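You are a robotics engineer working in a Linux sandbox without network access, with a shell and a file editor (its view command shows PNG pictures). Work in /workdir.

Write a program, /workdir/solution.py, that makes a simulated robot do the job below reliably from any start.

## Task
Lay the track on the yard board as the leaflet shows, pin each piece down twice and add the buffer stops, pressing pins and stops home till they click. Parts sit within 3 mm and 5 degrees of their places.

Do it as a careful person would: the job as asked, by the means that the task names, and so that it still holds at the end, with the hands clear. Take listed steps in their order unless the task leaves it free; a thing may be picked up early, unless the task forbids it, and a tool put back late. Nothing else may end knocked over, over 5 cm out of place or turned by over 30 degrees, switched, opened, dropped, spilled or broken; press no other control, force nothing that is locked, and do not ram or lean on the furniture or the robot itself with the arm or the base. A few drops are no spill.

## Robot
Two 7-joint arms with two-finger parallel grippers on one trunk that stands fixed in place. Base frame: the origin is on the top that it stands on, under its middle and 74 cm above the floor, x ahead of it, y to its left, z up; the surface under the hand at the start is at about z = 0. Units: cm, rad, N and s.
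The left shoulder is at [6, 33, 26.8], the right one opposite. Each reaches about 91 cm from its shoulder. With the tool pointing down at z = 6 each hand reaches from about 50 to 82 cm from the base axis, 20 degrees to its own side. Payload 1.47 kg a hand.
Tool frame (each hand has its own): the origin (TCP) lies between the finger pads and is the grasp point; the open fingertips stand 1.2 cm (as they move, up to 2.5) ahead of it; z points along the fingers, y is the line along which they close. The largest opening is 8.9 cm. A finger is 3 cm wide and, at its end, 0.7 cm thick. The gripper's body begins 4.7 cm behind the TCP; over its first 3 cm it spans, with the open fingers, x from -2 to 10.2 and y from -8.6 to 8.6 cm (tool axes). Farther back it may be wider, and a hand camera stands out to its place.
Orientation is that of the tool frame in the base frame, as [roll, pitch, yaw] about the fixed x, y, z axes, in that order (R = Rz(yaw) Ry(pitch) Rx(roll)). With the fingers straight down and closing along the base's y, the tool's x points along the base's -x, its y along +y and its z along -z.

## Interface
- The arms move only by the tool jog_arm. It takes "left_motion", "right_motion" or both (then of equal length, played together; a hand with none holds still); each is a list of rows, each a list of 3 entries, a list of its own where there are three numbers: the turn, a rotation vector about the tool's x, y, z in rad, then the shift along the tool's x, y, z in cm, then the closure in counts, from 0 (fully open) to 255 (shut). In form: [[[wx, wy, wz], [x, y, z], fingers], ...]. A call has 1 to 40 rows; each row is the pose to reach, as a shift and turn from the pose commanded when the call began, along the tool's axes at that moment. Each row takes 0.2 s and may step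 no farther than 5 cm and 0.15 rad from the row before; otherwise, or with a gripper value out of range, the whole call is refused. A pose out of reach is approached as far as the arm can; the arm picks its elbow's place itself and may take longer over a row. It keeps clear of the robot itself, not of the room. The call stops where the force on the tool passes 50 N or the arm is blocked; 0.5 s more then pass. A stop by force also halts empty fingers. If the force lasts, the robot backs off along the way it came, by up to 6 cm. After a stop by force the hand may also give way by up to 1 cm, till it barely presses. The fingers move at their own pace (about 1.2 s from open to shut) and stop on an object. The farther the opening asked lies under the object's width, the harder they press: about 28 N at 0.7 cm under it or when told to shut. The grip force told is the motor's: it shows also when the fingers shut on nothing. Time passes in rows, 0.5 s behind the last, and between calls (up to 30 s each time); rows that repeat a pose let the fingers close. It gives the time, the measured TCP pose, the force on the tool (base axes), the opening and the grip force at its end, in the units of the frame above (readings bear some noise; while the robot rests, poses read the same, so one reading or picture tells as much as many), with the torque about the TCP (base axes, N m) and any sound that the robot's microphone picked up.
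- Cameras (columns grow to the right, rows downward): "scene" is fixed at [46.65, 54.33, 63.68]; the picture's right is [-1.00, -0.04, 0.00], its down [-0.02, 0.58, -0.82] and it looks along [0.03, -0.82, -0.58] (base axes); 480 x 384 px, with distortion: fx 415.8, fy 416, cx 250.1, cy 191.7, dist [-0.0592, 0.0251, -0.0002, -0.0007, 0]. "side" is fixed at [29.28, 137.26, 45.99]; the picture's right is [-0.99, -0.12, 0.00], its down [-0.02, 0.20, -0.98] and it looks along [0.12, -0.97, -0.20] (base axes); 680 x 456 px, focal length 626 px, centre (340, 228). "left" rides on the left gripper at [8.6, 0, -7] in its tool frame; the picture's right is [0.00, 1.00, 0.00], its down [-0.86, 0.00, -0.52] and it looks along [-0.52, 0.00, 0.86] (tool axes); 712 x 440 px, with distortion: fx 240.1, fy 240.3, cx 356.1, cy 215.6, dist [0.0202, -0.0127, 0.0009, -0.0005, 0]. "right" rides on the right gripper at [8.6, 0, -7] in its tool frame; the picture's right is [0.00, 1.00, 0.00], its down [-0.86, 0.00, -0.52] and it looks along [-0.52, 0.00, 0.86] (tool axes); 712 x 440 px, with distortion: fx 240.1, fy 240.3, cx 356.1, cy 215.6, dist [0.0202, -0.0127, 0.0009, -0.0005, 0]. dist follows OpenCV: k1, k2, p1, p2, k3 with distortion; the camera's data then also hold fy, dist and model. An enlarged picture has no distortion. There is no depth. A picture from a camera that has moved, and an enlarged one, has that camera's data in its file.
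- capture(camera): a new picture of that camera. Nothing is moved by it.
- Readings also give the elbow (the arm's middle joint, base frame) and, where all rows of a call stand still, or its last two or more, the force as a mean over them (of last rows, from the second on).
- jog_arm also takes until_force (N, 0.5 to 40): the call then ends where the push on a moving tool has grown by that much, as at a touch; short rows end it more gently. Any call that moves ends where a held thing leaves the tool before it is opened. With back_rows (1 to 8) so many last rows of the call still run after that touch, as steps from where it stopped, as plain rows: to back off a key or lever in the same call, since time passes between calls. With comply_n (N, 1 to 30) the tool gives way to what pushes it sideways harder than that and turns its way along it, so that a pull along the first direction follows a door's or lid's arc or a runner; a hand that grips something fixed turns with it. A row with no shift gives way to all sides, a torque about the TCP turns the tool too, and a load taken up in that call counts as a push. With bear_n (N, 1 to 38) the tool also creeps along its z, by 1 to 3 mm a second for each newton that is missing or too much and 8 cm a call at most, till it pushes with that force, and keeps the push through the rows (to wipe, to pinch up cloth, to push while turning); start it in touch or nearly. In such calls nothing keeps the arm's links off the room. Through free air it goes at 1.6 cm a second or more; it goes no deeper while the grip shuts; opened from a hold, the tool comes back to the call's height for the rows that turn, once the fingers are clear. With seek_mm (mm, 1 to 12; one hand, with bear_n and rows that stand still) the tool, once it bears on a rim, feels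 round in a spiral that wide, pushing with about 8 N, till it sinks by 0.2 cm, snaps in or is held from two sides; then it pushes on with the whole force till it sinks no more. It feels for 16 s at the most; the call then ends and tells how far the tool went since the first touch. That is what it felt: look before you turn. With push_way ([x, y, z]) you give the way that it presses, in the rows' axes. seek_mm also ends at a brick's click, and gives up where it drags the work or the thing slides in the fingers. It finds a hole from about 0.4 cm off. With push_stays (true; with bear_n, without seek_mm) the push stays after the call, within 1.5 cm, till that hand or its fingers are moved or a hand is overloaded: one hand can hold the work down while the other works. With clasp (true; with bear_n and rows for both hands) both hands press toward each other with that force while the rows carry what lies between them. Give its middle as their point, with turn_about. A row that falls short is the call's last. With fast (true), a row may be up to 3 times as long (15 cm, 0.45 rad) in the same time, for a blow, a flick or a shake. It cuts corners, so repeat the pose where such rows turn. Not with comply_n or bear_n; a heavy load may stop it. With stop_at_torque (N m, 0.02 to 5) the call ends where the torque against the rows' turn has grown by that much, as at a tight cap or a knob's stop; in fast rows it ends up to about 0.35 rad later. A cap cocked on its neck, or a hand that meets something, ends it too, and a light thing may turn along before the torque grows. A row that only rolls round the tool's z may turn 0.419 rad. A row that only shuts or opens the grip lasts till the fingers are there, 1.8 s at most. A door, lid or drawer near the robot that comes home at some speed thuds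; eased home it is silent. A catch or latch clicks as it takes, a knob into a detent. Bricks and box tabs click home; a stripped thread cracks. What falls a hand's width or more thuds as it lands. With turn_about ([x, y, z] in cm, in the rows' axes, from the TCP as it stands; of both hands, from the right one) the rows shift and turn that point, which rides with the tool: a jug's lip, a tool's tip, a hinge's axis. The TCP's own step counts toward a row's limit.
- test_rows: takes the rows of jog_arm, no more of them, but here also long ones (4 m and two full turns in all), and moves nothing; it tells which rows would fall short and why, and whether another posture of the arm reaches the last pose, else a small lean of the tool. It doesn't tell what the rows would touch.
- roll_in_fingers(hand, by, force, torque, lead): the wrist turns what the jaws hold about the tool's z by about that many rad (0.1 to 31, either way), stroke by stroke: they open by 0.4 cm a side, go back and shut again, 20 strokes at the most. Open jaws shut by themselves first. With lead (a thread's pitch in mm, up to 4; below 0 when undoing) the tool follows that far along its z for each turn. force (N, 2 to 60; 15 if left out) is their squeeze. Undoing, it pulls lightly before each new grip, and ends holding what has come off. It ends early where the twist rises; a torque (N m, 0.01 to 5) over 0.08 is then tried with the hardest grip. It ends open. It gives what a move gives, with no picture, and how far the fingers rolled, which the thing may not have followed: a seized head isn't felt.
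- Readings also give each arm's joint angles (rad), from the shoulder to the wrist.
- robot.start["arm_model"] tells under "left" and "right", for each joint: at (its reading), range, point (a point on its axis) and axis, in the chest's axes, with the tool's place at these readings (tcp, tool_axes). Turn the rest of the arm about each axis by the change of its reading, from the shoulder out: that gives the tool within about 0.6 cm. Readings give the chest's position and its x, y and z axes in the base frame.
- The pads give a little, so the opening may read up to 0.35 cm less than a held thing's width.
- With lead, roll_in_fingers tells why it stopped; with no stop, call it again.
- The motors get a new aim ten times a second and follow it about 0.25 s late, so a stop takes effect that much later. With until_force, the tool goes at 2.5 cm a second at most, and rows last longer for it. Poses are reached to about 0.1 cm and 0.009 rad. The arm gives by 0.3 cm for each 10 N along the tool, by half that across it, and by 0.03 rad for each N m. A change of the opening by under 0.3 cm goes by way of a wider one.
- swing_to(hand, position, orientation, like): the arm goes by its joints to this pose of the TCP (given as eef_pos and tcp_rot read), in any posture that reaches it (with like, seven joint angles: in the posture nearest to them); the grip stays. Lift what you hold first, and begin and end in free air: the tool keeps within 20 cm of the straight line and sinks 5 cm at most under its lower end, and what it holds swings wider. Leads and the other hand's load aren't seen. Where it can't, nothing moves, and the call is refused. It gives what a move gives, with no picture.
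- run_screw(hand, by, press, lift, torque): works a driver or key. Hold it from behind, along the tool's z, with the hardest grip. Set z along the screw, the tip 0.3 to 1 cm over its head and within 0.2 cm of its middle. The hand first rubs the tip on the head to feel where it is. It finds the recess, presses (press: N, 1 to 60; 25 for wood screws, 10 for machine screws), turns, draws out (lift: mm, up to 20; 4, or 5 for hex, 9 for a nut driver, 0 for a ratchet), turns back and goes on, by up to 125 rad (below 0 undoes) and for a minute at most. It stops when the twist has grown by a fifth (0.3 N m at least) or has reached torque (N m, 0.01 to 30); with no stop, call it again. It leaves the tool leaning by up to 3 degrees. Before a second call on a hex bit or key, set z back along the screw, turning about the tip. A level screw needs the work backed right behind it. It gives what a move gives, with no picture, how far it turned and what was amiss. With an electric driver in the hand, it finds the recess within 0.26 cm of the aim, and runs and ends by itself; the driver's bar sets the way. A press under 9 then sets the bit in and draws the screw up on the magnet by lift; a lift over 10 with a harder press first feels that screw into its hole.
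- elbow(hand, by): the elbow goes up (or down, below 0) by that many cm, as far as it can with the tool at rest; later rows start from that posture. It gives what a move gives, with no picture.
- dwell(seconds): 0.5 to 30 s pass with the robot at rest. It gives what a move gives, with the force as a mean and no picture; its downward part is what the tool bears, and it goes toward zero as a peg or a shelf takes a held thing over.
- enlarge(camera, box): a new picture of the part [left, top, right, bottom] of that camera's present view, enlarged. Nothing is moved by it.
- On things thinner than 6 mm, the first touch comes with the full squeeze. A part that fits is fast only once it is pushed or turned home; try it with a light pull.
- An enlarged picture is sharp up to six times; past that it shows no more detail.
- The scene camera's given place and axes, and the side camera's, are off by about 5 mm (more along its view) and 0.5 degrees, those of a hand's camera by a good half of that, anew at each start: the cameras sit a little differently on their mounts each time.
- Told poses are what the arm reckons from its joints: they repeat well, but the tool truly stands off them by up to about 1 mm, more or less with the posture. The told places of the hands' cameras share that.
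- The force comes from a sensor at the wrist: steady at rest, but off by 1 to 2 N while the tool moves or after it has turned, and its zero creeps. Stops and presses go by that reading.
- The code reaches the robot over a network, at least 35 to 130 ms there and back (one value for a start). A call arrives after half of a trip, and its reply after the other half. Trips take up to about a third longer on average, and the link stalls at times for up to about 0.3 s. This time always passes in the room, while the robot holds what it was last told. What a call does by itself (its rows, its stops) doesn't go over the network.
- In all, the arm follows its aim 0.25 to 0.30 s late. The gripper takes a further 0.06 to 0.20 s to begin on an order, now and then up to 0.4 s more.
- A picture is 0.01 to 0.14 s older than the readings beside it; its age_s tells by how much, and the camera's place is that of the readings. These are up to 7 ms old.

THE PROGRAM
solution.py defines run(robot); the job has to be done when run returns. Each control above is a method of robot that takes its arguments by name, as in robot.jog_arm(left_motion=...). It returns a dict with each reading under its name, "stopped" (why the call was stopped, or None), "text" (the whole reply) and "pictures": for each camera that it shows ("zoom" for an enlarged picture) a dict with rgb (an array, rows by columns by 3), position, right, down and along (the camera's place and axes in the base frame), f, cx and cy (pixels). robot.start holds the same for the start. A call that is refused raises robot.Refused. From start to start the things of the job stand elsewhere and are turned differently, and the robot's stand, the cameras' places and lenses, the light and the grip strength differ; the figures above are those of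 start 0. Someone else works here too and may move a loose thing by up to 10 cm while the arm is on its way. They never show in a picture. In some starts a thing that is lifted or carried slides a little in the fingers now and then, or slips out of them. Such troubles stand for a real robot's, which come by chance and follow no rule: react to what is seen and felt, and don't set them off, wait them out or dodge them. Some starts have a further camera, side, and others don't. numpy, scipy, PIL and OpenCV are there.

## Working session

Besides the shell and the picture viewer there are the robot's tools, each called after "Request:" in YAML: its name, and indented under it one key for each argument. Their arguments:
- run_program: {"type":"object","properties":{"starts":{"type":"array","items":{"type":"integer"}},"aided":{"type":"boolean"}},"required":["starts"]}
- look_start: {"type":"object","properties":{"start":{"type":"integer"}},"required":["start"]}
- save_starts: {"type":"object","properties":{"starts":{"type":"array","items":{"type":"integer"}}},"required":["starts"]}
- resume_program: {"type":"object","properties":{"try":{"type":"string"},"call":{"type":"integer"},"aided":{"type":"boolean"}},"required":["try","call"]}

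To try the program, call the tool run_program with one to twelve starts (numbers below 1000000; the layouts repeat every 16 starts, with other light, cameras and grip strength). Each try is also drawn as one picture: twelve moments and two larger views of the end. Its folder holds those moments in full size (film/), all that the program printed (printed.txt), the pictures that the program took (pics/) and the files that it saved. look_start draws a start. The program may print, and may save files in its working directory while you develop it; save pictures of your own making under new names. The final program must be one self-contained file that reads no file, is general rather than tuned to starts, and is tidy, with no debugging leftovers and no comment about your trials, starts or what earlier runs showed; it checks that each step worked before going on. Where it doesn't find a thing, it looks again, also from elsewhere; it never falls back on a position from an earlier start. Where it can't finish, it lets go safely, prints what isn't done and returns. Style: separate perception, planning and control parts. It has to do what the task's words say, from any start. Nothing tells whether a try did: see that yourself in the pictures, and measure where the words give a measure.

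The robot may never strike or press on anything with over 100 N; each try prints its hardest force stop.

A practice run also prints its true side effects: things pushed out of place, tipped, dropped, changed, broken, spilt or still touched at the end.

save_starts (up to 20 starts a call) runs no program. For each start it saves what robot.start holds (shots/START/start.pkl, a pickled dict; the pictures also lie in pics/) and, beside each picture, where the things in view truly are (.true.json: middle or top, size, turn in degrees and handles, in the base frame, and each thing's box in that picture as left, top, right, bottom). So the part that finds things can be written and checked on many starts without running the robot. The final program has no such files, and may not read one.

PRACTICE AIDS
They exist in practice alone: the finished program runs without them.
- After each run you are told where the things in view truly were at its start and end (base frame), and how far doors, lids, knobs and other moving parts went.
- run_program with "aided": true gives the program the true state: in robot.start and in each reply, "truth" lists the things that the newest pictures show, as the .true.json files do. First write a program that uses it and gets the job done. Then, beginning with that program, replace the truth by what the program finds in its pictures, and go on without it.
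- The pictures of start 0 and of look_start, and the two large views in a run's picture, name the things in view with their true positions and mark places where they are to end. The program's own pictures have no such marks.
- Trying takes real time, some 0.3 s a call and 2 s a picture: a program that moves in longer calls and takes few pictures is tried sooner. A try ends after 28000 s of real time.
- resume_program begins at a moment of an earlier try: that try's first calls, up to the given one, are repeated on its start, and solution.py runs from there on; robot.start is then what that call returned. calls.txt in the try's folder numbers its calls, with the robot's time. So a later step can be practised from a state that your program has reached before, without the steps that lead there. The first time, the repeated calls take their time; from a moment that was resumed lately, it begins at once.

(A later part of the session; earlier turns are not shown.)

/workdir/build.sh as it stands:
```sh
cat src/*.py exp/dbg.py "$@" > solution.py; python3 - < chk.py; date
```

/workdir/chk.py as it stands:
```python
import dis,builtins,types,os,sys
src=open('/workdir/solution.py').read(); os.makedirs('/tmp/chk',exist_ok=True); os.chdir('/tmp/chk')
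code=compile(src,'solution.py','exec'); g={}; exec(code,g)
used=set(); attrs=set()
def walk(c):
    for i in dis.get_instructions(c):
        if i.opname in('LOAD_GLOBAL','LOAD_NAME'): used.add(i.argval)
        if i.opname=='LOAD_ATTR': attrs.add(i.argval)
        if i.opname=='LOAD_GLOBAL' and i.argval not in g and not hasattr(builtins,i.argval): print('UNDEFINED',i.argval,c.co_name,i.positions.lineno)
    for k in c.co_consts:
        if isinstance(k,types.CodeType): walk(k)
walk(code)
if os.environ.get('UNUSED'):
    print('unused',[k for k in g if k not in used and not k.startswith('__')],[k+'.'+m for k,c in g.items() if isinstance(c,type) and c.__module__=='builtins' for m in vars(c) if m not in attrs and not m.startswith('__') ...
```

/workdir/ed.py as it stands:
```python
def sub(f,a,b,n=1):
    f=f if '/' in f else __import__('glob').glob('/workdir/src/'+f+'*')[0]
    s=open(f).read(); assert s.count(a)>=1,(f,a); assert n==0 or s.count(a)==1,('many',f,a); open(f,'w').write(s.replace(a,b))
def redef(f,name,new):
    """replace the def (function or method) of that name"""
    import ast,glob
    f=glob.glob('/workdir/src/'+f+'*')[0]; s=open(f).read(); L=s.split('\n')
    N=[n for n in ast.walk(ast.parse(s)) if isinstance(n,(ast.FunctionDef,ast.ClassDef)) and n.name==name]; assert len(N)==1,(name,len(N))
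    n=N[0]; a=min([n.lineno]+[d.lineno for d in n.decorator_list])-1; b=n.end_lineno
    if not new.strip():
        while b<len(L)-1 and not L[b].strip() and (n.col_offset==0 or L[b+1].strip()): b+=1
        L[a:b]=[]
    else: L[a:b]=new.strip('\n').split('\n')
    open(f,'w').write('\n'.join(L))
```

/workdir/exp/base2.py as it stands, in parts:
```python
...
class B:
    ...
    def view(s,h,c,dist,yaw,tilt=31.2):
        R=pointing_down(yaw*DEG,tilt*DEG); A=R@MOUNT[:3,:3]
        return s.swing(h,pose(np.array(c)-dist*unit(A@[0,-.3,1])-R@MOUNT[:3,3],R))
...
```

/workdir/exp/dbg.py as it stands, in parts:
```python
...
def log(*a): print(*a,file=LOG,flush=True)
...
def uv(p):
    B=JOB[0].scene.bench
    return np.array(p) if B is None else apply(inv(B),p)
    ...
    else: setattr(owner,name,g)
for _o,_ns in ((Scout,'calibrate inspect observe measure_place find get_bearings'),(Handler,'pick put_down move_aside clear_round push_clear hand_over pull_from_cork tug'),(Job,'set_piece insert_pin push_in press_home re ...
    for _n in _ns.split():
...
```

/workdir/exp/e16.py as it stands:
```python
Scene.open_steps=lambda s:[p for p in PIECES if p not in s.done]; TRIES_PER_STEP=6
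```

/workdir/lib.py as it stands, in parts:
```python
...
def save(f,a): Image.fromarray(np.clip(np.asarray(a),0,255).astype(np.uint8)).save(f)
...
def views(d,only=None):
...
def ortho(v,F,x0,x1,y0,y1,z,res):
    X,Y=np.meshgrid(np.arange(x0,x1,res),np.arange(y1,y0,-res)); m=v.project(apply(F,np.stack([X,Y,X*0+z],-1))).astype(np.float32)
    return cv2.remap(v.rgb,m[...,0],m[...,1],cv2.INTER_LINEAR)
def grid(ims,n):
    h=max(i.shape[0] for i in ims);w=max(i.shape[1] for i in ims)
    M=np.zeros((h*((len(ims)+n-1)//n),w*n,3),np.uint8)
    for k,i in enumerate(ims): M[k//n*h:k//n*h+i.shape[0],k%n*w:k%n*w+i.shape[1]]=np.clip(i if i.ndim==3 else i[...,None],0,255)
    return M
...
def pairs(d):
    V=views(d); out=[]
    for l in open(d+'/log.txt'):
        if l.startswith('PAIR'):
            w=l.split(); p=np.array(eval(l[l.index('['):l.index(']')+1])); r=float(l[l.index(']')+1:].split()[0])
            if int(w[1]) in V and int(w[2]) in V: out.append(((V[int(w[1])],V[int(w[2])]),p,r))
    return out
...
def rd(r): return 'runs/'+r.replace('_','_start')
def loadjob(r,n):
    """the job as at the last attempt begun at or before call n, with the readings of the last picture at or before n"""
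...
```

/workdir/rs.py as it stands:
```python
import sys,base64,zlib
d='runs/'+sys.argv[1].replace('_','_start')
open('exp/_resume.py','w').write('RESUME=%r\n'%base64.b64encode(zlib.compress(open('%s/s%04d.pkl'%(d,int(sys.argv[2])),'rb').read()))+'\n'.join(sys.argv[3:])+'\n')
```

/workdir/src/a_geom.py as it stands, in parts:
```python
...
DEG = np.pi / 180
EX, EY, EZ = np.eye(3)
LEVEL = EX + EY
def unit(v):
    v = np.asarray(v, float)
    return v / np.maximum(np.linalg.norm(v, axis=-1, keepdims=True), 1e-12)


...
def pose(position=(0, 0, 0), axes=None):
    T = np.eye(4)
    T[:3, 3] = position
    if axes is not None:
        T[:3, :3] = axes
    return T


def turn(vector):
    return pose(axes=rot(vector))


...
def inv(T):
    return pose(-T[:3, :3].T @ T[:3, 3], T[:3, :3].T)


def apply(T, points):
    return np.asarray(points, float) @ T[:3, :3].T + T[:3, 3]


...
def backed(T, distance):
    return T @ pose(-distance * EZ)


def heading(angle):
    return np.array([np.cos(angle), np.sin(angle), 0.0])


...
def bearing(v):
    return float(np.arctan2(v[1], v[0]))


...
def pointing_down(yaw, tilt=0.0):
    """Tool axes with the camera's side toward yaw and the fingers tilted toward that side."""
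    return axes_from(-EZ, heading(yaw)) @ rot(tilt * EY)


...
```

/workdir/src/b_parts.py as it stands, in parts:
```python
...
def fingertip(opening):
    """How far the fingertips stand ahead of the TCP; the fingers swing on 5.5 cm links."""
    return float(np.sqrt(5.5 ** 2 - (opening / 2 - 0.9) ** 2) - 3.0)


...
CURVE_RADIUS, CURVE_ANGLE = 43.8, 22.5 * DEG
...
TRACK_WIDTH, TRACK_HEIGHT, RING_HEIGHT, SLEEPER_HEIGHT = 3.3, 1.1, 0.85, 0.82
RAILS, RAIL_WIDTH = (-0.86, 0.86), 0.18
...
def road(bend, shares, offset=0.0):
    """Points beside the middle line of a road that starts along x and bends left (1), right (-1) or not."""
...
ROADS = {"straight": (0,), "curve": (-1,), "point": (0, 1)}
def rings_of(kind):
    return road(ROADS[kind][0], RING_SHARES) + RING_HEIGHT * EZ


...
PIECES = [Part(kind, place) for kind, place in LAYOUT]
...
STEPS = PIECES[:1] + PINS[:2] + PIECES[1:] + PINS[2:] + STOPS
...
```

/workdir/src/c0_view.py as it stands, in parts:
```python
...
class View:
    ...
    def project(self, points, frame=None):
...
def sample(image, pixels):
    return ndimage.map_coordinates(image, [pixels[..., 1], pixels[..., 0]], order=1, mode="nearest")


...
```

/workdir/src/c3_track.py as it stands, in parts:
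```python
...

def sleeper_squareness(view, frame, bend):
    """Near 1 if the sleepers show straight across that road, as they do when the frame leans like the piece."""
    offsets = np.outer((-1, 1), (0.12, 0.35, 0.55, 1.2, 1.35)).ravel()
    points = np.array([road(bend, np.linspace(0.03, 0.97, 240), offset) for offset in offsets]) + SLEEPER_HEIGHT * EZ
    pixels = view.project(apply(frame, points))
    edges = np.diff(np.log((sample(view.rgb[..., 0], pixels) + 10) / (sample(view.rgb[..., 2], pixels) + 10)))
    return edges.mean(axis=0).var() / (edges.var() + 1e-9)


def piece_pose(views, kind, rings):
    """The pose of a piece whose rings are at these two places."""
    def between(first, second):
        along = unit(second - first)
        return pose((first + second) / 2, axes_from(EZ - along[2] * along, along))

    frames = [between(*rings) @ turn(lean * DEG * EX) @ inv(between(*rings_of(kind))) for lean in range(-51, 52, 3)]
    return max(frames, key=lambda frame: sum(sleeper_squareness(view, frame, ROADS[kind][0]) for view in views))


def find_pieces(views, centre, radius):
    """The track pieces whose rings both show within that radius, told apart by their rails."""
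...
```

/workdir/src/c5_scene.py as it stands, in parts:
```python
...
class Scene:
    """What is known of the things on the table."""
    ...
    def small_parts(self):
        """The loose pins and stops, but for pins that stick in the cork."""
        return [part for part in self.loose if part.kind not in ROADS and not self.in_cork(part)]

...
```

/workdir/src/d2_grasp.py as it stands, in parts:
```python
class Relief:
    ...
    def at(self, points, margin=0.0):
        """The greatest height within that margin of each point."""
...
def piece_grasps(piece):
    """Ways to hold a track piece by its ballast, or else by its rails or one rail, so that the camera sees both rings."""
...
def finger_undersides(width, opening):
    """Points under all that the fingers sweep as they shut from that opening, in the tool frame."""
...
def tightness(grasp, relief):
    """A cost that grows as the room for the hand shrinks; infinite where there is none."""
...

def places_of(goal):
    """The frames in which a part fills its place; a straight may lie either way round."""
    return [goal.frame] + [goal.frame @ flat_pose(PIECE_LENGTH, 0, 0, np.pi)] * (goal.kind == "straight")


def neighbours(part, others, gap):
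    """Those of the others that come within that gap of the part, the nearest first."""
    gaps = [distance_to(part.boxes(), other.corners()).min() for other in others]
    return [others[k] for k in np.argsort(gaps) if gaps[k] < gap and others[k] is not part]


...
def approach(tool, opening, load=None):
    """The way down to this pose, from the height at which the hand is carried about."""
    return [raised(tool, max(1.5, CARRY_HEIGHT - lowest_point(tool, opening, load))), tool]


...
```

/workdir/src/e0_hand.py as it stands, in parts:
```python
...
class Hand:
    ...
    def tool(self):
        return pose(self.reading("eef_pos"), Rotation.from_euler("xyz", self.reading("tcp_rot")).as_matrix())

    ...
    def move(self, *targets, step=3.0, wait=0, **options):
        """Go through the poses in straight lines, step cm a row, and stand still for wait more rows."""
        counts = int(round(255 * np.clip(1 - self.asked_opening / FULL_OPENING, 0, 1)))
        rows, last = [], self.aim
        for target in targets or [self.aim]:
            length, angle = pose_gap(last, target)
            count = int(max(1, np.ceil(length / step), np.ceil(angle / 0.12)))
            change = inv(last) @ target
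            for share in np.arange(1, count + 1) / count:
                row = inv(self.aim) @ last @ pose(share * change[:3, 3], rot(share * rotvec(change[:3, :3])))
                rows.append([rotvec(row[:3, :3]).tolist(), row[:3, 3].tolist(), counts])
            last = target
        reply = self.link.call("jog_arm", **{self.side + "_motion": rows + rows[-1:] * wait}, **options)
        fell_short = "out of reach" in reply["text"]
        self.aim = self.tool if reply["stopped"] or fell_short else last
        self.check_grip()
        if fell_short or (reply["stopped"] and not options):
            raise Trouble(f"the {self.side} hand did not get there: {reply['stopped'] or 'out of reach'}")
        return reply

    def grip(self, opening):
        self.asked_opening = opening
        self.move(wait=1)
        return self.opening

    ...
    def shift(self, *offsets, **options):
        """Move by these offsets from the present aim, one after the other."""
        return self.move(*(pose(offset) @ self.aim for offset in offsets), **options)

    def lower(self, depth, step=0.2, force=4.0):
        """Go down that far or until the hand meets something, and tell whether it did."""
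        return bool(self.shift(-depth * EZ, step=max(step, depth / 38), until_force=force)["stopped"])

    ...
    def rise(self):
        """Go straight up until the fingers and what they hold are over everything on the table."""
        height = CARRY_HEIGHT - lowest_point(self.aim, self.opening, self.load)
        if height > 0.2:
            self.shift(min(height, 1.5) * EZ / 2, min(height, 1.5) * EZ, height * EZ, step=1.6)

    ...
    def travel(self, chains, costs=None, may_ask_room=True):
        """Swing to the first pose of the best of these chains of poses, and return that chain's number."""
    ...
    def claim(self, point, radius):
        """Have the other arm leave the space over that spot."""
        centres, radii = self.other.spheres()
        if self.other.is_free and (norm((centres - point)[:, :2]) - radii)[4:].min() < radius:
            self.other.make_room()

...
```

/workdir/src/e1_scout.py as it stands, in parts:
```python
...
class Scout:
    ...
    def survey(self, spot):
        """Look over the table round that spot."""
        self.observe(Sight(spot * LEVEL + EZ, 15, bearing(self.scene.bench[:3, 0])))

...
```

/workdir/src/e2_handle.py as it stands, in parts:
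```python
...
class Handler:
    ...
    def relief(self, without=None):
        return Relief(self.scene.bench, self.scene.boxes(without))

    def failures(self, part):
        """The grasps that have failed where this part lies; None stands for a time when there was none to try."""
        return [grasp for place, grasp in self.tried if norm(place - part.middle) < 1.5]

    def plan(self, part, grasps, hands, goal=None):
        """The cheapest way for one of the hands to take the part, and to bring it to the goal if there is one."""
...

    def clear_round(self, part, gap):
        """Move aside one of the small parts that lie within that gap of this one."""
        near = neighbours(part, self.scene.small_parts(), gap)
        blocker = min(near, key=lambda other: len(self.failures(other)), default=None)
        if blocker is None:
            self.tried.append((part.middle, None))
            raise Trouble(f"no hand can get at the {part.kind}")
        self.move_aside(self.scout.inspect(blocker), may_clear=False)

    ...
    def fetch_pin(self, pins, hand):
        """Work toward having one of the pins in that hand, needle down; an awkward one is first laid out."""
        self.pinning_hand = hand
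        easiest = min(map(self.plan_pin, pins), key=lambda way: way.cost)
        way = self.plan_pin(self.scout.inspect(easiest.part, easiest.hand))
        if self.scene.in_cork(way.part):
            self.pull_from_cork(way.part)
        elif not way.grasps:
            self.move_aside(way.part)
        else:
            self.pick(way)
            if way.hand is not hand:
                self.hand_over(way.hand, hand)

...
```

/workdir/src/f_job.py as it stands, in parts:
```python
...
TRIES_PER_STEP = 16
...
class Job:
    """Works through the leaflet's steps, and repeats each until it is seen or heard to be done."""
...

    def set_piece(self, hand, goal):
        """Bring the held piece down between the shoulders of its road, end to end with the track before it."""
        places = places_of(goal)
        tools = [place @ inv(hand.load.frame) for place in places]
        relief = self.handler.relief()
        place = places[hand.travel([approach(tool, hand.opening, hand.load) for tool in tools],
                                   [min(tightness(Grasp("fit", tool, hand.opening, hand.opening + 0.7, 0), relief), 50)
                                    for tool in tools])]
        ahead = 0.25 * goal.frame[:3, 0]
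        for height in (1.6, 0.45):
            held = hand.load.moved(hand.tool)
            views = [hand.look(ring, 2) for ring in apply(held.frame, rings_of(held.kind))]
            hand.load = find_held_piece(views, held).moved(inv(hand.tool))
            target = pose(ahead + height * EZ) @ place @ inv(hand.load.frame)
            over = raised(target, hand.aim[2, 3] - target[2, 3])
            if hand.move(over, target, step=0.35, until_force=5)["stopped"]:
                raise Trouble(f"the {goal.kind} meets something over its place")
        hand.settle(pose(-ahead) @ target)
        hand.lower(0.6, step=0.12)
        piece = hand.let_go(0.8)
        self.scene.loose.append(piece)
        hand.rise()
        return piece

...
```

Request:
resume_program:
  try: "039_start83"
  call: 204
  aided: true

```text
start 83: the program ran to its end; ended at 450 s after 66 calls; force stops 0; side effects: none; picture: runs/040_start83/film.png
truly, at the start (base frame, cm): yard board middle [43.9, -31.1, 1.6], turned 135.0 degrees; ballasted track point middle [48.2, -10.3, 1.8], turned 135.0 degrees; ballasted straight track middle [82.6, -37.2, 1.8], turned 139.0 degrees; ballasted straight track middle [67.9, -24.6, 1.8], turned 139.0 degrees; ballasted curved track middle [63.3, -29.9, 1.8], turned 139.0 degrees; ballasted straight track middle [78.0, -42.5, 1.8], turned 139.0 degrees; push pin middle [19.6, 1.0, 0.6], turned -175.0 degrees; push pin middle [31.6, 7.5, 1.2], turned 44.0 degrees; push pin middle [25.5, 0.2, 0.6], turned 91.0 degrees; push pin middle [42.0, 10.2, 0.6], turned 150.0 degrees; push pin middle [16.8, 9.7, 0.6], turned 156.0 degrees; push pin middle [60.0, -6.6, 0.6], turned 113.0 degrees; push pin middle [30.8, 12.0, 1.2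], turned 118.0 degrees; push pin middle [16.2, -8.5, 0.6], turned -136.0 degrees; push pin middle [19.6, 12.2, 0.6], turned 3.0 degrees; push pin middle [37.7, 2.8, 1.2], turned -172.0 degrees
truly, at the end (base frame, cm): yard board middle [43.9, -31.1, 1.6], turned 135.0 degrees; ballasted track point middle [57.6, -42.2, 2.6], turned 135.0 degrees; ballasted straight track middle [82.6, -37.2, 1.8], turned 139.0 degrees; ballasted straight track middle [47.1, -29.5, 2.6], turned 135.0 degrees; ballasted curved track middle [63.4, -29.8, 1.8], turned 139.0 degrees; ballasted straight track middle [56.7, -30.5, 1.2], turned 134.0 degrees; push pin middle [19.6, 1.0, 0.6], turned -175.0 degrees; push pin middle [31.6, 7.5, 1.2], turned 44.0 degrees; push pin middle [25.5, 0.2, 0.6], turned 91.0 degrees; push pin middle [42.0, 10.2, 0.6], turned 150.0 degrees; push pin middle [16.8, 9.7, 0.6], turned 156.0 degrees; push pin middle [60.0, -6.6, 0.6], turned 113.0 degrees; push pin middle [30.8, 12.0, 1.2], turned 118.0 degrees; push pin middle [16.2, -8.5, 0.6], turned -136.0 degrees; push pin middle [19.6, 12.2, 0.6], turned 3.0 degrees; push pin middle [37.7, 2.8, 1.2], turned -172.0 degrees
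halted
270 calls 4 troubles
```

```bash
cd /workdir && W=170 ./lg 040_83 210 232 | grep -v pic; grep '!!' runs/040_start83/log.txt
```

```text
# 211 jog r t338 [-15.08 -16.04  15.59] F [-3.9 -0.1  0.2] w 4.49   
PAIR 210 212 x [56.59, -30.5, 1.45] 10 cpu7.5 stop(1.32,-10.89,2.00|174,0) straight(-8.66,-9.29,1.47|-1,-0) curve(-12.93,-14.62,2.15|16,0) doubts tray 
= ring_error straight(-8.66,-9.29,1.47|-1,-0) straight(15.57,-3.28,2.95|0,0) -> 24.99
> clear_round  straight(-8.66,-9.29,1.47|-1,-0) 3.50
> inspect  stop(1.32,-10.89,2.00|174,0)
> observe  [  1.3 -10.9   2. ] r5 None stop(1.32,-10.89,2.00|174,0)
# 213 swi r t349 [  8.49 -15.12  12.24] F [-2.9 -0.2  0.2] w 4.49   
# 215 jog r t351 [ -0.94 -19.2   12.24] F [-2.7 -0.5  0.4] w 4.49   
PAIR 214 216 x [50.66, -22.36, 2.0] 5 cpu0.5 stop(1.30,-10.88,2.00|174,0) doubts tray 
> move_aside  stop(1.30,-10.88,2.00|174,0)
# 217 swi r t357 [  2.58 -11.04   8.93] F [-3.1 -0.2  0.4] w 4.49   
# 218 jog r t358 [  2.59 -11.     6.03] F [0.  0.  0.1] w 3.89 uf  
# 220 jog r t361 [  2.58 -11.04   4.26] F [ 0.1 -0.4  0.3] w 3.89 uf  
# 221 jog r t363 [  2.58 -11.04   4.31] F [ 0.3 -0.2 -0.1] w 3.2   
# 222 jog r t364 [  2.61 -10.99  10.6 ] F [ 0.2 -0.1 -0.1] w 3.2   
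> put_down  right
# 223 swi r t366 [13.47 -8.9  10.61] F [ 0.  -0.2  0.1] w 3.2   
# 224 swi r t367 [24.37 -6.62 10.54] F [ 0.3 -0.1 -0.3] w 3.2   
# 225 swi r t368 [35.28 -4.32 10.51] F [ 0.1 -0.2  0.3] w 3.2   
# 226 jog r t372 [35.16 -4.38  5.35] F [ 0.  -0.1 -0.1] w 3.2 uf  
# 227 jog r t374 [35.18 -4.36  4.33] F [-0.2  0.  -0.2] w 3.2 uf  
# 228 jog r t376 [35.18 -4.38  4.34] F [ 0.2 -0.1 -0.2] w 4.39   
# 229 jog r t377 [35.2  -4.38  8.93] F [0.2 0.3 0.4] w 4.39   
STEP 4 call 229
> attempt  straight(39.50,0.34,2.95|-135,0)
> measure_place  straight(39.50,0.34,2.95|-135,0)
# 230 swi r t381 [ 21.76 -10.07  16.19] F [-0.8 -0.1 -0.1] w 4.39   
# 232 jog r t383 [  9.46 -10.12  16.23] F [-0.5 -0.1 -0.1] w 4.39   
!! 238 clear_round no hand can get at the straight
!! 248 clear_round no hand can get at the straight
!! 258 clear_round no hand can get at the straight
!! 268 clear_round no hand can get at the straight
```

```bash
cd /workdir && python3 - <<'E'
from lib import *
J=loadjob('040_83',245); p=J.near(-8.7,-9.3); print(J.uv(p.middle),p.frame[2]); R=J.handler.relief(p); G=piece_grasps(p)
goal=J.scene.goal(STEPS[4])
for g in G:
    if g.width<1 and g.opening<1:
        P=apply(g.tool,finger_undersides(g.width,g.opening)); d=P[:,2]-R.at(P)
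        print(J.uv(g.tool[:3,3]),tightness(g,R),d.min().round(2),J.uv(P[d.argmin()]),[tightness(g._replace(tool=pl@inv(p.frame)@g.tool),R) for pl in places_of(goal)])
V=views(rd('040_83'),(210,212)); F=J.scene.bench
save('v/a.png',grid([ortho(v,F,-19,3,-13,-5,z,0.03)*1.2 for v in V.values() for z in (2.1,1.45)],2))
E
```

```text
[-8.65  -9.273  1.187] [-0.009 -0.454  0.891  0.505]
[-13.604  -8.897   3.769] inf -0.52 [-12.514  -7.896   1.582] [0, 0]
[-13.596  -7.364   2.989] inf -1.86 [-12.072  -7.472   0.238] [0, 0]
[-12.604  -8.907   3.761] inf -0.53 [-11.514  -7.906   1.573] [0, 0]
[-12.596  -7.374   2.98 ] inf -1.87 [-11.072  -7.482   0.229] [0, 0]
[-11.604  -8.916   3.752] inf -0.54 [-10.514  -7.915   1.564] [0, 0]
[-11.596  -7.384   2.971] inf -1.88 [-10.072  -7.492   0.22 ] [0, 0]
[-11.604  -8.916   3.752] inf -0.54 [-10.514  -7.915   1.564] [0, 0]
[-11.596  -7.384   2.971] inf -1.88 [-10.072  -7.492   0.22 ] [0, 0]
[-10.604  -8.926   3.743] inf -0.54 [-9.514 -7.925  1.556] [0, 0]
[-10.596  -7.394   2.962] inf -1.89 [-9.072 -7.501  0.211] [0, 0]
[-10.604  -8.926   3.743] inf -0.54 [-9.514 -7.925  1.556] [0, 0]
[-10.596  -7.394   2.962] inf -1.89 [-9.072 -7.501  0.211] [0, 0]
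[-9.604 -8.936  3.734] inf -0.55 [-8.514 -7.935  1.547] [0, 0]
[-9.596 -7.403  2.953] inf -1.9 [-8.072 -7.511  0.202] [0, 0]
[-9.604 -8.936  3.734] inf -0.55 [-8.514 -7.935  1.547] [0, 0]
[-9.596 -7.403  2.953] inf -1.9 [-8.072 -7.511  0.202] [0, 0]
[-8.605 -8.946  3.725] inf -0.56 [-7.514 -7.945  1.538] [0, 0]
[-8.597 -7.413  2.944] inf -1.91 [-7.072 -7.521  0.193] [0, 0]
[-8.605 -8.946  3.725] inf -0.56 [-7.514 -7.945  1.538] [0, 0]
[-8.597 -7.413  2.944] inf -1.91 [-7.072 -7.521  0.193] [0, 0]
[-7.605 -8.956  3.716] inf -0.57 [-6.514 -7.954  1.529] [0, 0]
[-7.597 -7.423  2.935] inf -1.92 [-6.072 -7.531  0.184] [0, 0]
[-7.605 -8.956  3.716] inf -0.57 [-6.514 -7.954  1.529] [0, 0]
[-7.597 -7.423  2.935] inf -1.92 [-6.072 -7.531  0.184] [0, 0]
[-6.605 -8.965  3.707] inf -0.58 [-5.514 -7.964  1.52 ] [0, 0]
[-6.597 -7.433  2.926] inf -1.92 [-5.072 -7.54   0.175] [0, 0]
[-6.605 -8.965  3.707] inf -0.58 [-5.514 -7.964  1.52 ] [0, 0]
[-6.597 -7.433  2.926] inf -1.92 [-5.072 -7.54   0.175] [0, 0]
[-5.605 -8.975  3.698] inf -0.59 [-4.514 -7.974  1.511] [0, 0]
[-5.597 -7.443  2.917] inf -1.93 [-4.072 -7.55   0.167] [0, 0]
[-5.605 -8.975  3.698] inf -0.59 [-4.514 -7.974  1.511] [0, 0]
[-5.597 -7.443  2.917] inf -1.93 [-4.072 -7.55   0.167] [0, 0]
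[-4.605 -8.985  3.689] inf -0.6 [-3.515 -7.984  1.502] [0, 0]
[-4.597 -7.452  2.908] inf -1.94 [-3.072 -7.56   0.158] [0, 0]
[-3.605 -8.995  3.68 ] inf -0.61 [-2.515 -7.993  1.493] [0, 0]
[-3.597 -7.462  2.899] inf -1.95 [-2.072 -7.57   0.149] [0, 0]
```

View /workdir/v/a.png

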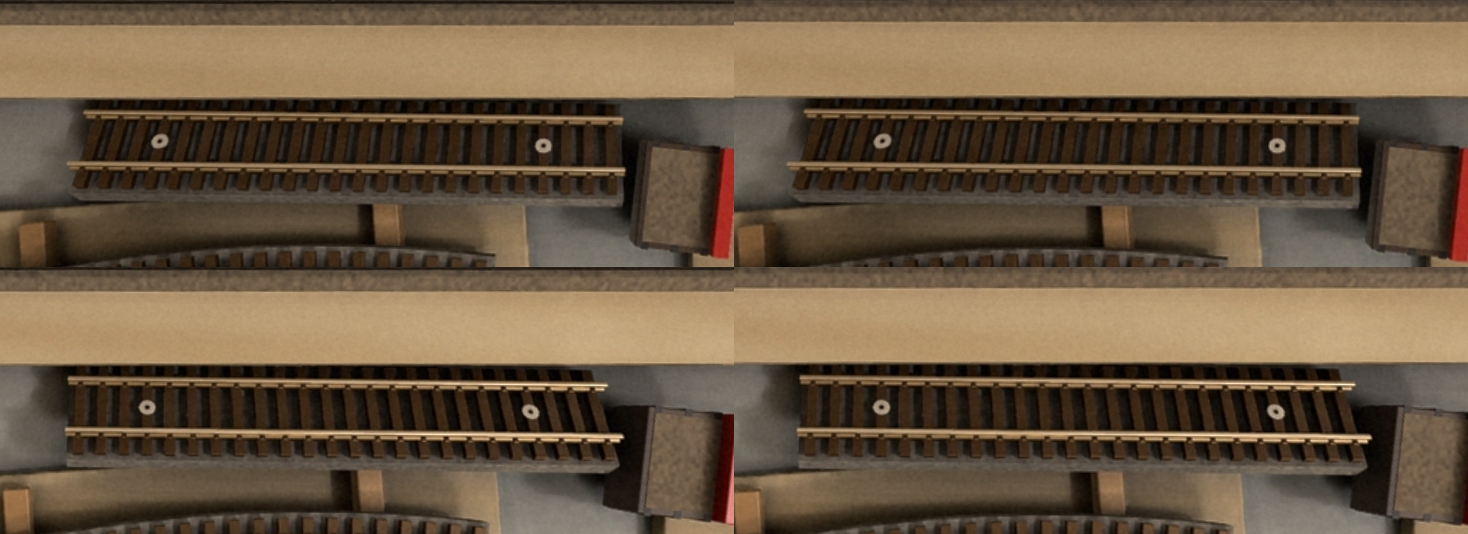

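```bash
cd /workdir && python3 - <<'E'
from ed import *
sub('d2','''def places_of(goal):''','''def hooking_poses(piece, bench):
    """Poses with shut fingertips just inside the rail farther from the board, and the level way out across that rail."""
    bend, outward = ROADS[piece.kind][0], bench[:3, 1] * apply(inv(bench), piece.middle)[1]
    across = piece.frame[:3, :3] @ heading(bend * CURVE_ANGLE / 2 + np.pi / 2)
    side = 1 if across @ outward > 0 else -1
    way = unit(side * across * LEVEL)
    tips = apply(piece.frame, road(bend, 0.5, side * RAILS[1]) + TRACK_HEIGHT * EZ) - 0.9 * way
    return [backed(pose(tips, pointing_down(bearing(way) + yaw * DEG)), fingertip(0)) for yaw in (90, -90)], way


def places_of(goal):''')
sub('e2','''    def clear_round(self, part, gap):''','''    def drag_clear(self, piece, hand):
        """Draw a track piece that the fingers cannot get round away from the board."""
        tools, way = hooking_poses(piece, self.scene.bench)
        hand.claim(piece.middle, 14)
        hand.grip(0)
        tool = tools[hand.travel([approach(tool, 0) for tool in tools])]
        if hand.lower(hand.aim[2, 3] - tool[2, 3] + 0.9, force=2.5):
            hand.shift(3 * way, step=0.15, bear_n=3)
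        hand.rise()
        self.scout.survey(piece.middle)

    def clear_round(self, part, gap):''')
sub('e0','''self.aim = self.tool if reply["stopped"] or fell_short else last''','''self.aim = self.tool if reply["stopped"] or fell_short or "bear_n" in options else last''')
sub('f_','''            if not way.grasps:
                hemmed_in = not self.handler.plan(piece, piece_grasps(piece), [hand]).grasps
                return self.handler.clear_round(piece if hemmed_in else goal, 3.5)
''','''            if not way.grasps:
                return self.make_way(piece, goal)
''')
sub('f_','''    def set_piece(self, hand, goal):''','''    def make_way(self, piece, goal):
        """Make room for the fingers, where the piece is to go or where it lies."""
        handler = self.handler
        if handler.plan(piece, piece_grasps(piece), [self.right]).grasps:
            handler.clear_round(goal, 3.5)
        elif any(not handler.failures(part) for part in neighbours(piece, self.scene.small_parts(), 2)):
            handler.clear_round(piece, 2)
        else:
            handler.drag_clear(piece, self.right)

    def set_piece(self, hand, goal):''')
sub('/workdir/exp/dbg.py','clear_round push_clear','clear_round push_clear drag_clear')
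E
python3 rs.py 040_83 229 "MAXCALL=300" "$(cat exp/e16.py)"; sh build.sh exp/_resume.py
```

```text
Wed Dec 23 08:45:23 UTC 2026
```

Request:
resume_program:
  try: "040_start83"
  call: 229

```text
start 83: the program ran to its end; ended at 513 s after 71 calls; force stops 0; side effects: none; picture: runs/041_start83/film.png
truly, at the start (base frame, cm): yard board middle [43.9, -31.1, 1.6], turned 135.0 degrees; ballasted track point middle [48.2, -10.3, 1.8], turned 135.0 degrees; ballasted straight track middle [82.6, -37.2, 1.8], turned 139.0 degrees; ballasted straight track middle [67.9, -24.6, 1.8], turned 139.0 degrees; ballasted curved track middle [63.3, -29.9, 1.8], turned 139.0 degrees; ballasted straight track middle [78.0, -42.5, 1.8], turned 139.0 degrees; push pin middle [19.6, 1.0, 0.6], turned -175.0 degrees; push pin middle [31.6, 7.5, 1.2], turned 44.0 degrees; push pin middle [25.5, 0.2, 0.6], turned 91.0 degrees; push pin middle [42.0, 10.2, 0.6], turned 150.0 degrees; push pin middle [16.8, 9.7, 0.6], turned 156.0 degrees; push pin middle [60.0, -6.6, 0.6], turned 113.0 degrees; push pin middle [30.8, 12.0, 1.2], turned 118.0 degrees; push pin middle [16.2, -8.5, 0.6], turned -136.0 degrees; push pin middle [19.6, 12.2, 0.6], turned 3.0 degrees; push pin middle [37.7, 2.8, 1.2], turned -172.0 degrees
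truly, at the end (base frame, cm): yard board middle [43.9, -31.1, 1.6], turned 135.0 degrees; ballasted track point middle [57.6, -42.2, 2.6], turned 135.0 degrees; ballasted straight track middle [83.6, -37.2, 1.8], turned 135.0 degrees; ballasted straight track middle [47.1, -29.5, 2.6], turned 135.0 degrees; ballasted curved track middle [65.0, -28.5, 1.8], turned 136.0 degrees; ballasted straight track middle [35.1, -17.6, 2.6], turned 135.0 degrees; push pin middle [19.6, 1.0, 0.6], turned -175.0 degrees; push pin middle [31.6, 7.5, 1.2], turned 44.0 degrees; push pin middle [25.5, 0.2, 0.6], turned 91.0 degrees; push pin middle [42.0, 10.2, 0.6], turned 150.0 degrees; push pin middle [16.8, 9.7, 0.6], turned 156.0 degrees; push pin middle [60.0, -6.6, 0.6], turned 113.0 degrees; push pin middle [30.8, 12.0, 1.2], turned 118.0 degrees; push pin middle [16.2, -8.5, 0.6], turned -136.0 degrees; push pin middle [19.6, 12.2, 0.6], turned 3.0 degrees; push pin middle [37.7, 2.8, 1.2], turned -172.0 degrees
halted
300 calls 1 troubles
```

```bash
cd /workdir && W=150 ./lg 041_83 238 272 | grep -vE "pic|observe|find_in"; grep '!!' runs/041_start83/log.txt
```

```text
PAIR 236 238 x [56.58, -30.55, 1.47] 10 cpu2.5 straight(-8.68,-9.29,1.46|-1,-1) curve(-12.96,-14.62,2.15|16,0) doubts tray 
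= ring_error straight(-8.68,-9.29,1.46|-1,-1) straight(15.61,-3.26,2.95|0,0) -> 25.05
> drag_clear  straight(-8.68,-9.29,1.46|-1,-1) right
# 239 jog r t394 [-15.05 -16.    15.62] F [-0.5  0.1  0.1] w 0.0   
# 240 swi r t396 [-8.58 -9.09  8.62] F [ 3.6  0.5 -0.4] w 0.0   
# 241 jog r t402 [-8.63 -9.08  3.99] F [-0.3  0.3  0.1] w 0.0 uf stopped in row 26 (right hand): the force on the tool changed by as much as was asked
# 242 jog r t407 [ -8.6  -12.08   4.2 ] F [-0.9 -1.3  3.3] w 0.0   
# 243 jog r t408 [ -8.62 -12.05   8.53] F [ 0.1  0.  -0.1] w 0.0   
# 244 swi r t411 [-16.49  -2.52  21.61] F [-0.1  0.3  0.2] w 0.0   
# 246 jog r t413 [-0.49 -2.56 21.52] F [ 0.2  0.1 -0.1] w 0.0   
PAIR 245 247 x [56.6, -30.56, 1.0] 15 cpu19.4 straight(-8.62,-12.12,1.52|0,0) curve(-13.12,-16.76,2.15|12,0) doubts tray 
STEP 4 call 247
> attempt  straight(39.50,0.34,2.95|-135,0)
> measure_place  straight(39.50,0.34,2.95|-135,0)
# 248 swi r t437 [ 21.94 -10.07  16.23] F [-3.8  0.   0.2] w 0.0   
# 250 jog r t438 [  9.41 -10.1   16.19] F [-3.8 -0.4  0.5] w 0.0   
PAIR 249 251 x [35.14, -17.55, 2.1] 10 cpu0.6 doubts tray 
> find  
> inspect  straight(-8.62,-12.12,1.52|0,0)
# 252 swi r t440 [  9.31 -14.51  28.43] F [-3.6 -0.2  0.2] w 0.0   
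# 253 swi r t442 [  0.84 -17.86  25.41] F [-3.8 -0.1  0.1] w 0.0   
# 254 swi r t443 [ -2.47 -18.86  15.62] F [-3.9 -0.3  0.3] w 0.0   
# 256 jog r t444 [-14.9  -18.92  15.61] F [-3.9 -0.1  0.2] w 0.0   
PAIR 255 257 x [58.55, -28.52, 1.52] 10 cpu1.2 straight(-8.65,-12.04,1.46|0,-1) curve(-13.17,-16.69,2.15|12,0) doubts tray 
= ring_error straight(-8.65,-12.04,1.46|0,-1) straight(15.53,-3.28,2.95|0,0) -> 25.73
# 258 swi r t450 [-11.57 -10.77   9.5 ] F [ 1.   0.1 -0.3] w 0.0   
# 259 jog r t452 [-11.58 -10.85   6.34] F [-0.2  0.2  0.2] w 3.27 uf  
# 261 jog r t456 [-11.56 -10.84   3.27] F [-0.1 -0.1  0.6] w 3.33 uf stopped in row 17 (right hand): the force on the tool changed by as much as was a
# 262 jog r t457 [-11.56 -10.85   3.27] F [ 0.1 -0.4  0.2] w 3.33   
# 263 jog r t458 [-11.56 -10.84   3.27] F [-0.2 -0.2  0.5] w 3.33   
# 264 jog r t460 [-11.56 -10.99   3.35] F [2.  1.5 0.7] w 3.76   
> recover  None
# 265 jog r t461 [-11.51 -10.8    9.5 ] F [-0.2  0.1 -0.4] w 3.8   
STEP 4 call 265
> attempt  straight(39.50,0.34,2.95|-135,0)
> measure_place  straight(39.50,0.34,2.95|-135,0)
# 266 swi r t463 [  8.6  -18.41  29.92] F [-0.8  0.1 -0.1] w 3.8   
# 267 swi r t466 [ 21.87 -10.08  16.16] F [-4.5 -0.8  0.8] w 3.8   
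# 269 jog r t467 [  9.41 -10.14  16.19] F [-4.9 -0.4  0.8] w 3.8   
PAIR 268 270 x [35.14, -17.55, 2.1] 10 cpu0.4 doubts tray 
> find  
> inspect  straight(-8.65,-12.04,1.46|0,-1)
# 271 swi r t469 [  6.87 -15.22  35.58] F [-3.8 -0.7  0.2] w 3.8   
# 272 swi r t471 [ -2.45 -18.81  15.61] F [-4.4 -0.8  0.8] w 3.8   
!! 264 pick the right hand missed the straight
```

```bash
cd /workdir && W=150 ./lg 041_83 275 300 | grep -vE "pic |observe|find_in|swi"; python3 - <<'E'
from ed import *
redef('c3','sleeper_squareness','''def sleeper_squareness(view, frames, bend):
    """For each frame: near 1 if the sleepers show straight across that road, as when it leans like the piece."""
    offsets = np.outer((-1, 1), (0.12, 0.35, 0.55, 1.2, 1.35)).ravel()
    points = np.array([road(bend, np.linspace(0.03, 0.97, 160), offset) for offset in offsets]) + SLEEPER_HEIGHT * EZ
    pixels = view.project(np.array([apply(frame, points) for frame in frames]))
    edges = np.diff(np.log((sample(view.rgb[..., 0], pixels) + 10) / (sample(view.rgb[..., 2], pixels) + 10)))
    return edges.mean(axis=1).var(axis=1) / (edges.var(axis=(1, 2)) + 1e-9)
''')
sub('c3','''    return max(frames, key=lambda frame: sum(sleeper_squareness(view, frame, ROADS[kind][0]) for view in views))''','''    return frames[sum(sleeper_squareness(view, frames, ROADS[kind][0]) for view in views).argmax()]''')
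E
python3 - <<'E'
from lib import *
import cProfile,pstats
vs,c,r=[p for p in pairs(rd('041_83')) if p[0][0].n==245][0]
pr=cProfile.Profile(); pr.enable(); P=find_pieces(vs,c,r+8); pr.disable(); print([(p.kind,round(np.arcsin(p.frame[2,1])/DEG)) for p in P])
import io; s=io.StringIO(); pstats.Stats(pr,stream=s).sort_stats('cumtime').print_stats(7); print('\n'.join(l[:120] for l in s.getvalue().split('\n')[6:14]))
E
python3 rs.py 039_80 56 "MAXCALL=110" "$(cat exp/e16.py)" "STOP_AFTER=0"; sh build.sh exp/_resume.py
```

```text
PAIR 273 275 x [58.53, -28.6, 1.46] 10 cpu1.3 straight(-8.67,-11.88,1.66|0,-1) curve(-13.09,-16.72,2.15|12,0) doubts tray 
= ring_error straight(-8.67,-11.88,1.66|0,-1) straight(15.62,-3.28,2.95|0,0) -> 25.78
> pick  Way(8.5 straight(-8.67,-11.88,1.66|0,-1) right [('fit', 4.0, np.float64(2.4))])
# 277 jog r t483 [-11.9  -10.93   6.62] F [ 0.2 -0.1 -0.1] w 3.96 uf  
# 279 jog r t487 [-11.84 -10.99   3.62] F [-0.2  0.5 -0.2] w 3.96 uf  
# 280 jog r t488 [-11.85 -10.99   3.64] F [-0.1  0.1  0.1] w 3.27   
# 281 jog r t490 [-11.86 -10.94   9.67] F [-0.1  0.1 -0.4] w 3.27   
> set_piece  right straight(15.62,-3.28,2.95|0,0)
= find_held_piece  straight(15.66,-3.26,7.03|0,0) -> straight(15.65,-3.26,7.03|0,0)
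# 287 jog r t496 [12.73 -3.31  6.72] F [-0.3  0.  -0.5] w 3.27 uf  
= find_held_piece  straight(15.93,-3.32,4.52|0,0) -> straight(15.95,-3.31,4.52|0,0)
# 290 jog r t498 [12.74 -3.34  5.68] F [0.2 0.  0.8] w 3.27 uf  
# 291 jog r t498 [12.41 -3.27  5.68] F [ 0.   0.5 -0.5] w 3.27   
# 292 jog r t500 [12.48 -3.32  5.4 ] F [-0.5 -0.5  0.6] w 3.27 uf stopped in row 5 (right hand): the force on the tool changed by as much as was asked
# 293 jog r t501 [12.48 -3.32  5.39] F [ 0.  -0.5  0. ] w 4.03   
# 294 jog r t503 [12.48 -3.29  8.77] F [-0.3 -0.2  0. ] w 4.03   
> inspect  straight(15.68,-3.33,3.18|0,0)
# 297 jog r t510 [  9.34 -10.14  17.29] F [-1.  -0.6  0.3] w 4.03   
PAIR 296 298 x [35.15, -17.58, 3.18] 10 cpu0.8 straight(15.66,-3.24,2.95|0,0) doubts tray 
= ring_error straight(15.66,-3.24,2.95|0,0) straight(15.62,-3.28,2.95|0,0) -> 0.06
STEP 5 call 298
> attempt  curve(55.25,8.40,2.95|-113,0)
> measure_place  curve(55.25,8.40,2.95|-113,0)
[('straight', 0), ('straight', -30), ('curve', 0), ('point', 0)]
        1    0.026    0.026   10.721   10.721 /workdir/src/c3_track.py:88(find_pieces)
      316    0.093    0.000    7.854    0.025 /workdir/src/c3_track.py:78(piece_pose)
     2320    0.008    0.000    4.681    0.002 {built-in method builtins.sum}
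      948    0.003    0.000    4.376    0.005 /workdir/src/c3_track.py:85(<genexpr>)
      632    0.111    0.000    4.373    0.007 /workdir/src/c3_track.py:69(sleeper_squareness)
    22120    0.106    0.000    2.956    0.000 /workdir/src/c3_track.py:80(between)
    22120    0.090    0.000    2.562    0.000 /workdir/src/a_geom.py:96(axes_from)

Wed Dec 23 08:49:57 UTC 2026
```

Request:
resume_program:
  try: "039_start80"
  call: 56

```text
start 80: the program ran to its end; ended at 197 s after 54 calls; force stops 0; side effects: none; picture: runs/042_start80/film.png
truly, at the start (base frame, cm): yard board middle [47.4, -41.7, 1.6], turned 135.0 degrees; ballasted track point middle [51.8, -20.9, 1.8], turned 135.0 degrees; ballasted straight track middle [83.7, -49.1, 1.8], turned 134.0 degrees; ballasted straight track middle [70.1, -35.2, 1.8], turned 134.0 degrees; ballasted curved track middle [65.1, -40.1, 1.8], turned 134.0 degrees; ballasted straight track middle [78.7, -54.0, 1.8], turned 134.0 degrees; push pin middle [17.7, -7.6, 0.6], turned -118.0 degrees; push pin middle [27.0, -3.3, 0.6], turned -128.0 degrees; push pin middle [41.4, -3.1, 1.2], turned 147.0 degrees; push pin middle [28.8, 7.6, 0.6], turned 78.0 degrees; push pin middle [42.8, 1.2, 0.6], turned -20.0 degrees; push pin middle [60.0, -15.0, 0.6], turned -55.0 degrees; push pin middle [30.7, -13.1, 0.6], turned 147.0 degrees; push pin middle [45.7, -26.2, 1.6], turned 5.0 degrees; push pin middle [54.6, -31.5, 1.2], turned -177.0 degrees; push pin middle [45.8, -9.1, 1.2], turned 0.0 degrees
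truly, at the end (base frame, cm): yard board middle [47.4, -41.7, 1.6], turned 135.0 degrees; ballasted track point middle [55.0, -32.6, 1.8], turned 123.0 degrees; ballasted straight track middle [83.7, -49.1, 1.8], turned 134.0 degrees; ballasted straight track middle [70.1, -35.2, 1.8], turned 134.0 degrees; ballasted curved track middle [65.8, -39.6, 1.8], turned 126.0 degrees; ballasted straight track middle [78.7, -54.0, 1.8], turned 134.0 degrees; push pin middle [17.7, -7.6, 0.6], turned -118.0 degrees; push pin middle [27.0, -3.3, 0.6], turned -128.0 degrees; push pin middle [41.4, -3.1, 1.2], turned 147.0 degrees; push pin middle [28.8, 7.6, 0.6], turned 78.0 degrees; push pin middle [42.8, 1.2, 0.6], turned -20.0 degrees; push pin middle [60.0, -15.0, 0.6], turned -55.0 degrees; push pin middle [30.7, -13.1, 0.6], turned 147.0 degrees; push pin middle [20.9, -2.2, 0.6], turned 87.0 degrees; push pin middle [56.9, -32.0, 0.6], turned -21.0 degrees; push pin middle [45.8, -9.1, 1.2], turned 0.0 degrees
halted
110 calls 1 troubles
```

```bash
cd /workdir && W=150 ./lg 042_80 64 110 | grep -vE "pic |observe|find_in"
```

```text
PAIR 62 64 x [54.59, -33.29, 2.15] 10 cpu2.4 pin(0.47,-14.19,0.60|115,0) pin(12.25,-9.70,0.76|0,90) point(0.85,-10.97,1.82|-10,-0) doubts tray 
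= ring_error point(0.85,-10.97,1.82|-10,-0) point(-17.84,-3.33,2.95|0,0) -> 20.53
> clear_round  point(0.85,-10.97,1.82|-10,-0) 2.00
> inspect  pin(0.47,-14.19,0.60|115,0)
# 65 swi r t121 [-1.94 -6.08 10.75] F [ 0.3 -0.4 -0.1] w 4.85   
# 67 jog r t122 [  7.7  -10.05  10.85] F [ 0.1 -0.4 -0.2] w 4.85   
PAIR 66 68 x [57.14, -31.26, 0.6] 5 cpu0.4 pin(0.46,-14.17,0.60|114,0) doubts tray 
> move_aside  pin(0.46,-14.17,0.60|114,0)
> push_clear  pin(0.46,-14.17,0.60|114,0)
!! 68 push_clear the fingers find no room at the pin
> recover  None
STEP 0 call 68
> attempt  point(73.21,19.10,2.95|-135,0)
> measure_place  point(73.21,19.10,2.95|-135,0)
# 69 swi r t126 [-24.1    3.15  16.22] F [ 0.  -0.7 -0.1] w 4.85   
# 71 jog r t128 [-11.63   3.25  16.16] F [ 0.  -0.5 -0.3] w 4.85   
PAIR 70 72 x [62.39, -51.88, 2.1] 10 cpu2.0 doubts tray 
> find  
> inspect  point(0.85,-10.97,1.82|-10,-0)
# 73 swi r t132 [-4.23 -3.4  15.9 ] F [-0.1 -0.5 -0.2] w 4.85   
# 75 jog r t134 [ 8.14 -5.58 15.86] F [ 0.1 -0.6 -0.2] w 4.85   
PAIR 74 76 x [54.59, -33.28, 1.82] 10 cpu3.0 pin(0.46,-14.16,0.60|114,0) pin(12.19,-9.68,0.88|0,90) point(0.83,-10.96,1.99|-10,-0) doubts tray 
= ring_error point(0.83,-10.96,1.99|-10,-0) point(-17.81,-3.31,2.95|0,0) -> 20.50
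> clear_round  point(0.83,-10.96,1.99|-10,-0) 2.00
> inspect  pin(12.19,-9.68,0.88|0,90)
# 77 swi r t140 [ 3.8  -8.74 11.09] F [-0.4 -1.  -1.1] w 4.85   
# 79 jog r t141 [11.18 -1.33 11.11] F [-0.4 -0.9 -0.8] w 4.85   
PAIR 78 80 x [45.67, -26.16, 0.88] 5 cpu0.2 pin(12.25,-9.64,0.98|0,90) doubts tray 
> move_aside  pin(12.25,-9.64,0.98|0,90)
> pick  Way(14.0 pin(12.25,-9.64,0.98|0,90) right [('move', np.float64(1.9), np.float64(10.1))])
# 81 swi r t144 [ 13.12 -10.56   8.7 ] F [-0.5 -0.7 -0.7] w 4.85   
# 82 jog r t145 [ 13.18 -10.54   6.23] F [0.1 0.2 0. ] w 1.85 uf  
# 84 jog r t148 [ 13.15 -10.57   3.67] F [-0.1  0.   0.1] w 1.85 uf  
# 85 jog r t150 [ 13.17 -10.58   3.66] F [-0.1  0.   0.2] w 1.2   
# 86 jog r t152 [ 13.1  -10.55   9.8 ] F [ 0.  -0.1  0.2] w 1.2   
> put_down  right
# 87 swi r t154 [ 29.51 -12.21  10.45] F [-1.1 -1.  -1.9] w 1.2   
# 88 swi r t156 [46.82 -9.2   9.94] F [-2.4 -2.2 -3.9] w 1.2   
# 89 jog r t159 [46.72 -9.17  4.77] F [ 0.  -0.1  0.1] w 1.2 uf  
# 90 jog r t161 [46.75 -9.2   3.81] F [-0.1  0.   0.7] w 1.2 uf stopped in row 9 (right hand): the force on the tool changed by as much as was asked; 
# 91 jog r t163 [46.75 -9.2   3.81] F [-0.1 -0.1  0.1] w 2.45   
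# 92 jog r t164 [46.79 -9.16  9.06] F [-0.1  0.  -0.1] w 2.45   
STEP 0 call 92
> attempt  point(73.21,19.10,2.95|-135,0)
> measure_place  point(73.21,19.10,2.95|-135,0)
# 93 swi r t167 [ 12.08 -19.45  10.44] F [1.4 1.6 2.7] w 2.45   
# 94 swi r t169 [-24.08   3.15  16.19] F [2.5 2.6 5. ] w 2.45   
# 96 jog r t171 [-11.66   3.23  16.14] F [2.6 2.3 4.7] w 2.45   
PAIR 95 97 x [62.39, -51.88, 2.1] 10 cpu1.1 doubts tray 
> find  
> inspect  point(0.83,-10.96,1.99|-10,-0)
# 98 swi r t174 [-4.25 -3.41 16.09] F [2.7 2.7 4.7] w 2.45   
# 100 jog r t176 [ 8.14 -5.58 16.03] F [2.7 2.6 4.9] w 2.45   
PAIR 99 101 x [54.6, -33.29, 1.99] 10 cpu2.5 pin(0.42,-14.21,0.60|115,0) point(0.81,-10.99,1.92|-10,-0) doubts tray 
= ring_error point(0.81,-10.99,1.92|-10,-0) point(-17.82,-3.31,2.95|0,0) -> 20.50
> drag_clear  point(0.81,-10.99,1.92|-10,-0) right
# 102 jog r t180 [ 8.08 -5.59 16.07] F [2.6 2.6 4.9] w 0.0   
# 103 swi r t182 [  0.77 -10.88   8.63] F [1.6 2.3 3.2] w 0.0   
# 104 jog r t187 [  0.76 -10.9    4.68] F [-0.5 -0.1  1. ] w 0.0 uf stopped in row 22 (right hand): the force on the tool changed by as much as was as
# 105 jog r t192 [  0.24 -13.83   4.79] F [-0.9 -0.7  3.1] w 0.0   
# 106 jog r t193 [  0.3  -13.83   8.49] F [ 0.2 -0.1 -0.4] w 0.0   
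# 107 swi r t195 [-7.29 -4.36 21.55] F [1.  0.8 1.5] w 0.0   
# 109 jog r t197 [ 8.75 -4.38 21.48] F [0.8 0.4 1.4] w 0.0   
PAIR 108 110 x [54.64, -33.29, 1.0] 15 cpu3.3 curve(-11.57,-14.47,2.15|2,0) straight(-11.50,-20.58,2.15|-1,0) point(0.40,-13.21,2.15|-12,0) doubts tra
STEP 0 call 110
> attempt  point(73.21,19.10,2.95|-135,0)
> measure_place  point(73.21,19.10,2.95|-135,0)
```

```bash
cd /workdir && python3 - <<'E'
from ed import *
sub('c3','''    frames = [between(*rings) @ turn(lean * DEG * EX) @ inv(between(*rings_of(kind))) for lean in range(-51, 52, 3)]
''','''    seen, model = between(*rings), inv(between(*rings_of(kind)))
    frames = [seen @ turn(lean * DEG * EX) @ model for lean in range(-51, 52, 3)]
''')
sub('e2','hand.shift(3 * way, step=0.15, bear_n=3)','hand.shift(2 * way, step=0.15, bear_n=3)')
E
python3 - <<'E'
from lib import *
J=loadjob('042_80',95); p=J.near(.8,-11); R=J.handler.relief(p); G=piece_grasps(p)
goal=J.scene.goal(STEPS[0])
for g in G:
    if g.width<1 and g.opening<1.5:
        P=apply(g.tool,finger_undersides(g.width,g.opening)); d=P[:,2]-R.at(P)
        print(J.uv(g.tool[:3,3]),tightness(g,R),d.min().round(2),J.uv(P[d.argmin()]),[tightness(g._replace(tool=pl@inv(p.frame)@g.tool),R) for pl in places_of(goal)])
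print([(q.kind,J.uv(q.middle)) for q in J.scene.loose if q.kind=='curve'])
E
```

```text
[ -3.487 -10.343   4.548] inf -0.02 [ -2.557 -12.369   2.379] [0]
[-3.19  -8.687  4.191] inf -0.63 [-2.306 -8.042  1.468] [0]
[ -2.889 -10.41    4.54 ] inf -0.02 [ -2.474 -12.383   2.381] [0]
[-2.592 -8.754  4.182] inf -0.65 [-1.955 -8.025  1.451] [0]
[ -2.889 -10.41    4.54 ] inf -0.02 [ -2.474 -12.383   2.381] [0]
[-2.592 -8.754  4.182] inf -0.65 [-1.955 -8.025  1.451] [0]
[ -2.291 -10.473   4.531] inf -0.02 [ -2.647 -12.351   2.385] [0]
[-1.994 -8.817  4.173] inf -0.67 [-1.349 -8.045  1.431] [0]
[ -2.291 -10.473   4.531] inf -0.02 [ -2.647 -12.351   2.385] [0]
[-1.994 -8.817  4.173] inf -0.67 [-1.349 -8.045  1.431] [0]
[('curve', array([-11.402, -13.489,   2.15 ]))]
```

```bash
cd /workdir && cat > exp/e17.py <<'E'
MAXCALL=170
Scene.open_steps=lambda s:[p for p in (PIECES[0],PIECES[1],PIECES[3]) if p not in s.done]; TRIES_PER_STEP=3
_pg=piece_grasps
piece_grasps=lambda p:[g for g in _pg(p) if g.width<1]
Job.review=lambda s:None
E
sh build.sh exp/e17.py
```

```text
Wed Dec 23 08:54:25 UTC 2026
```

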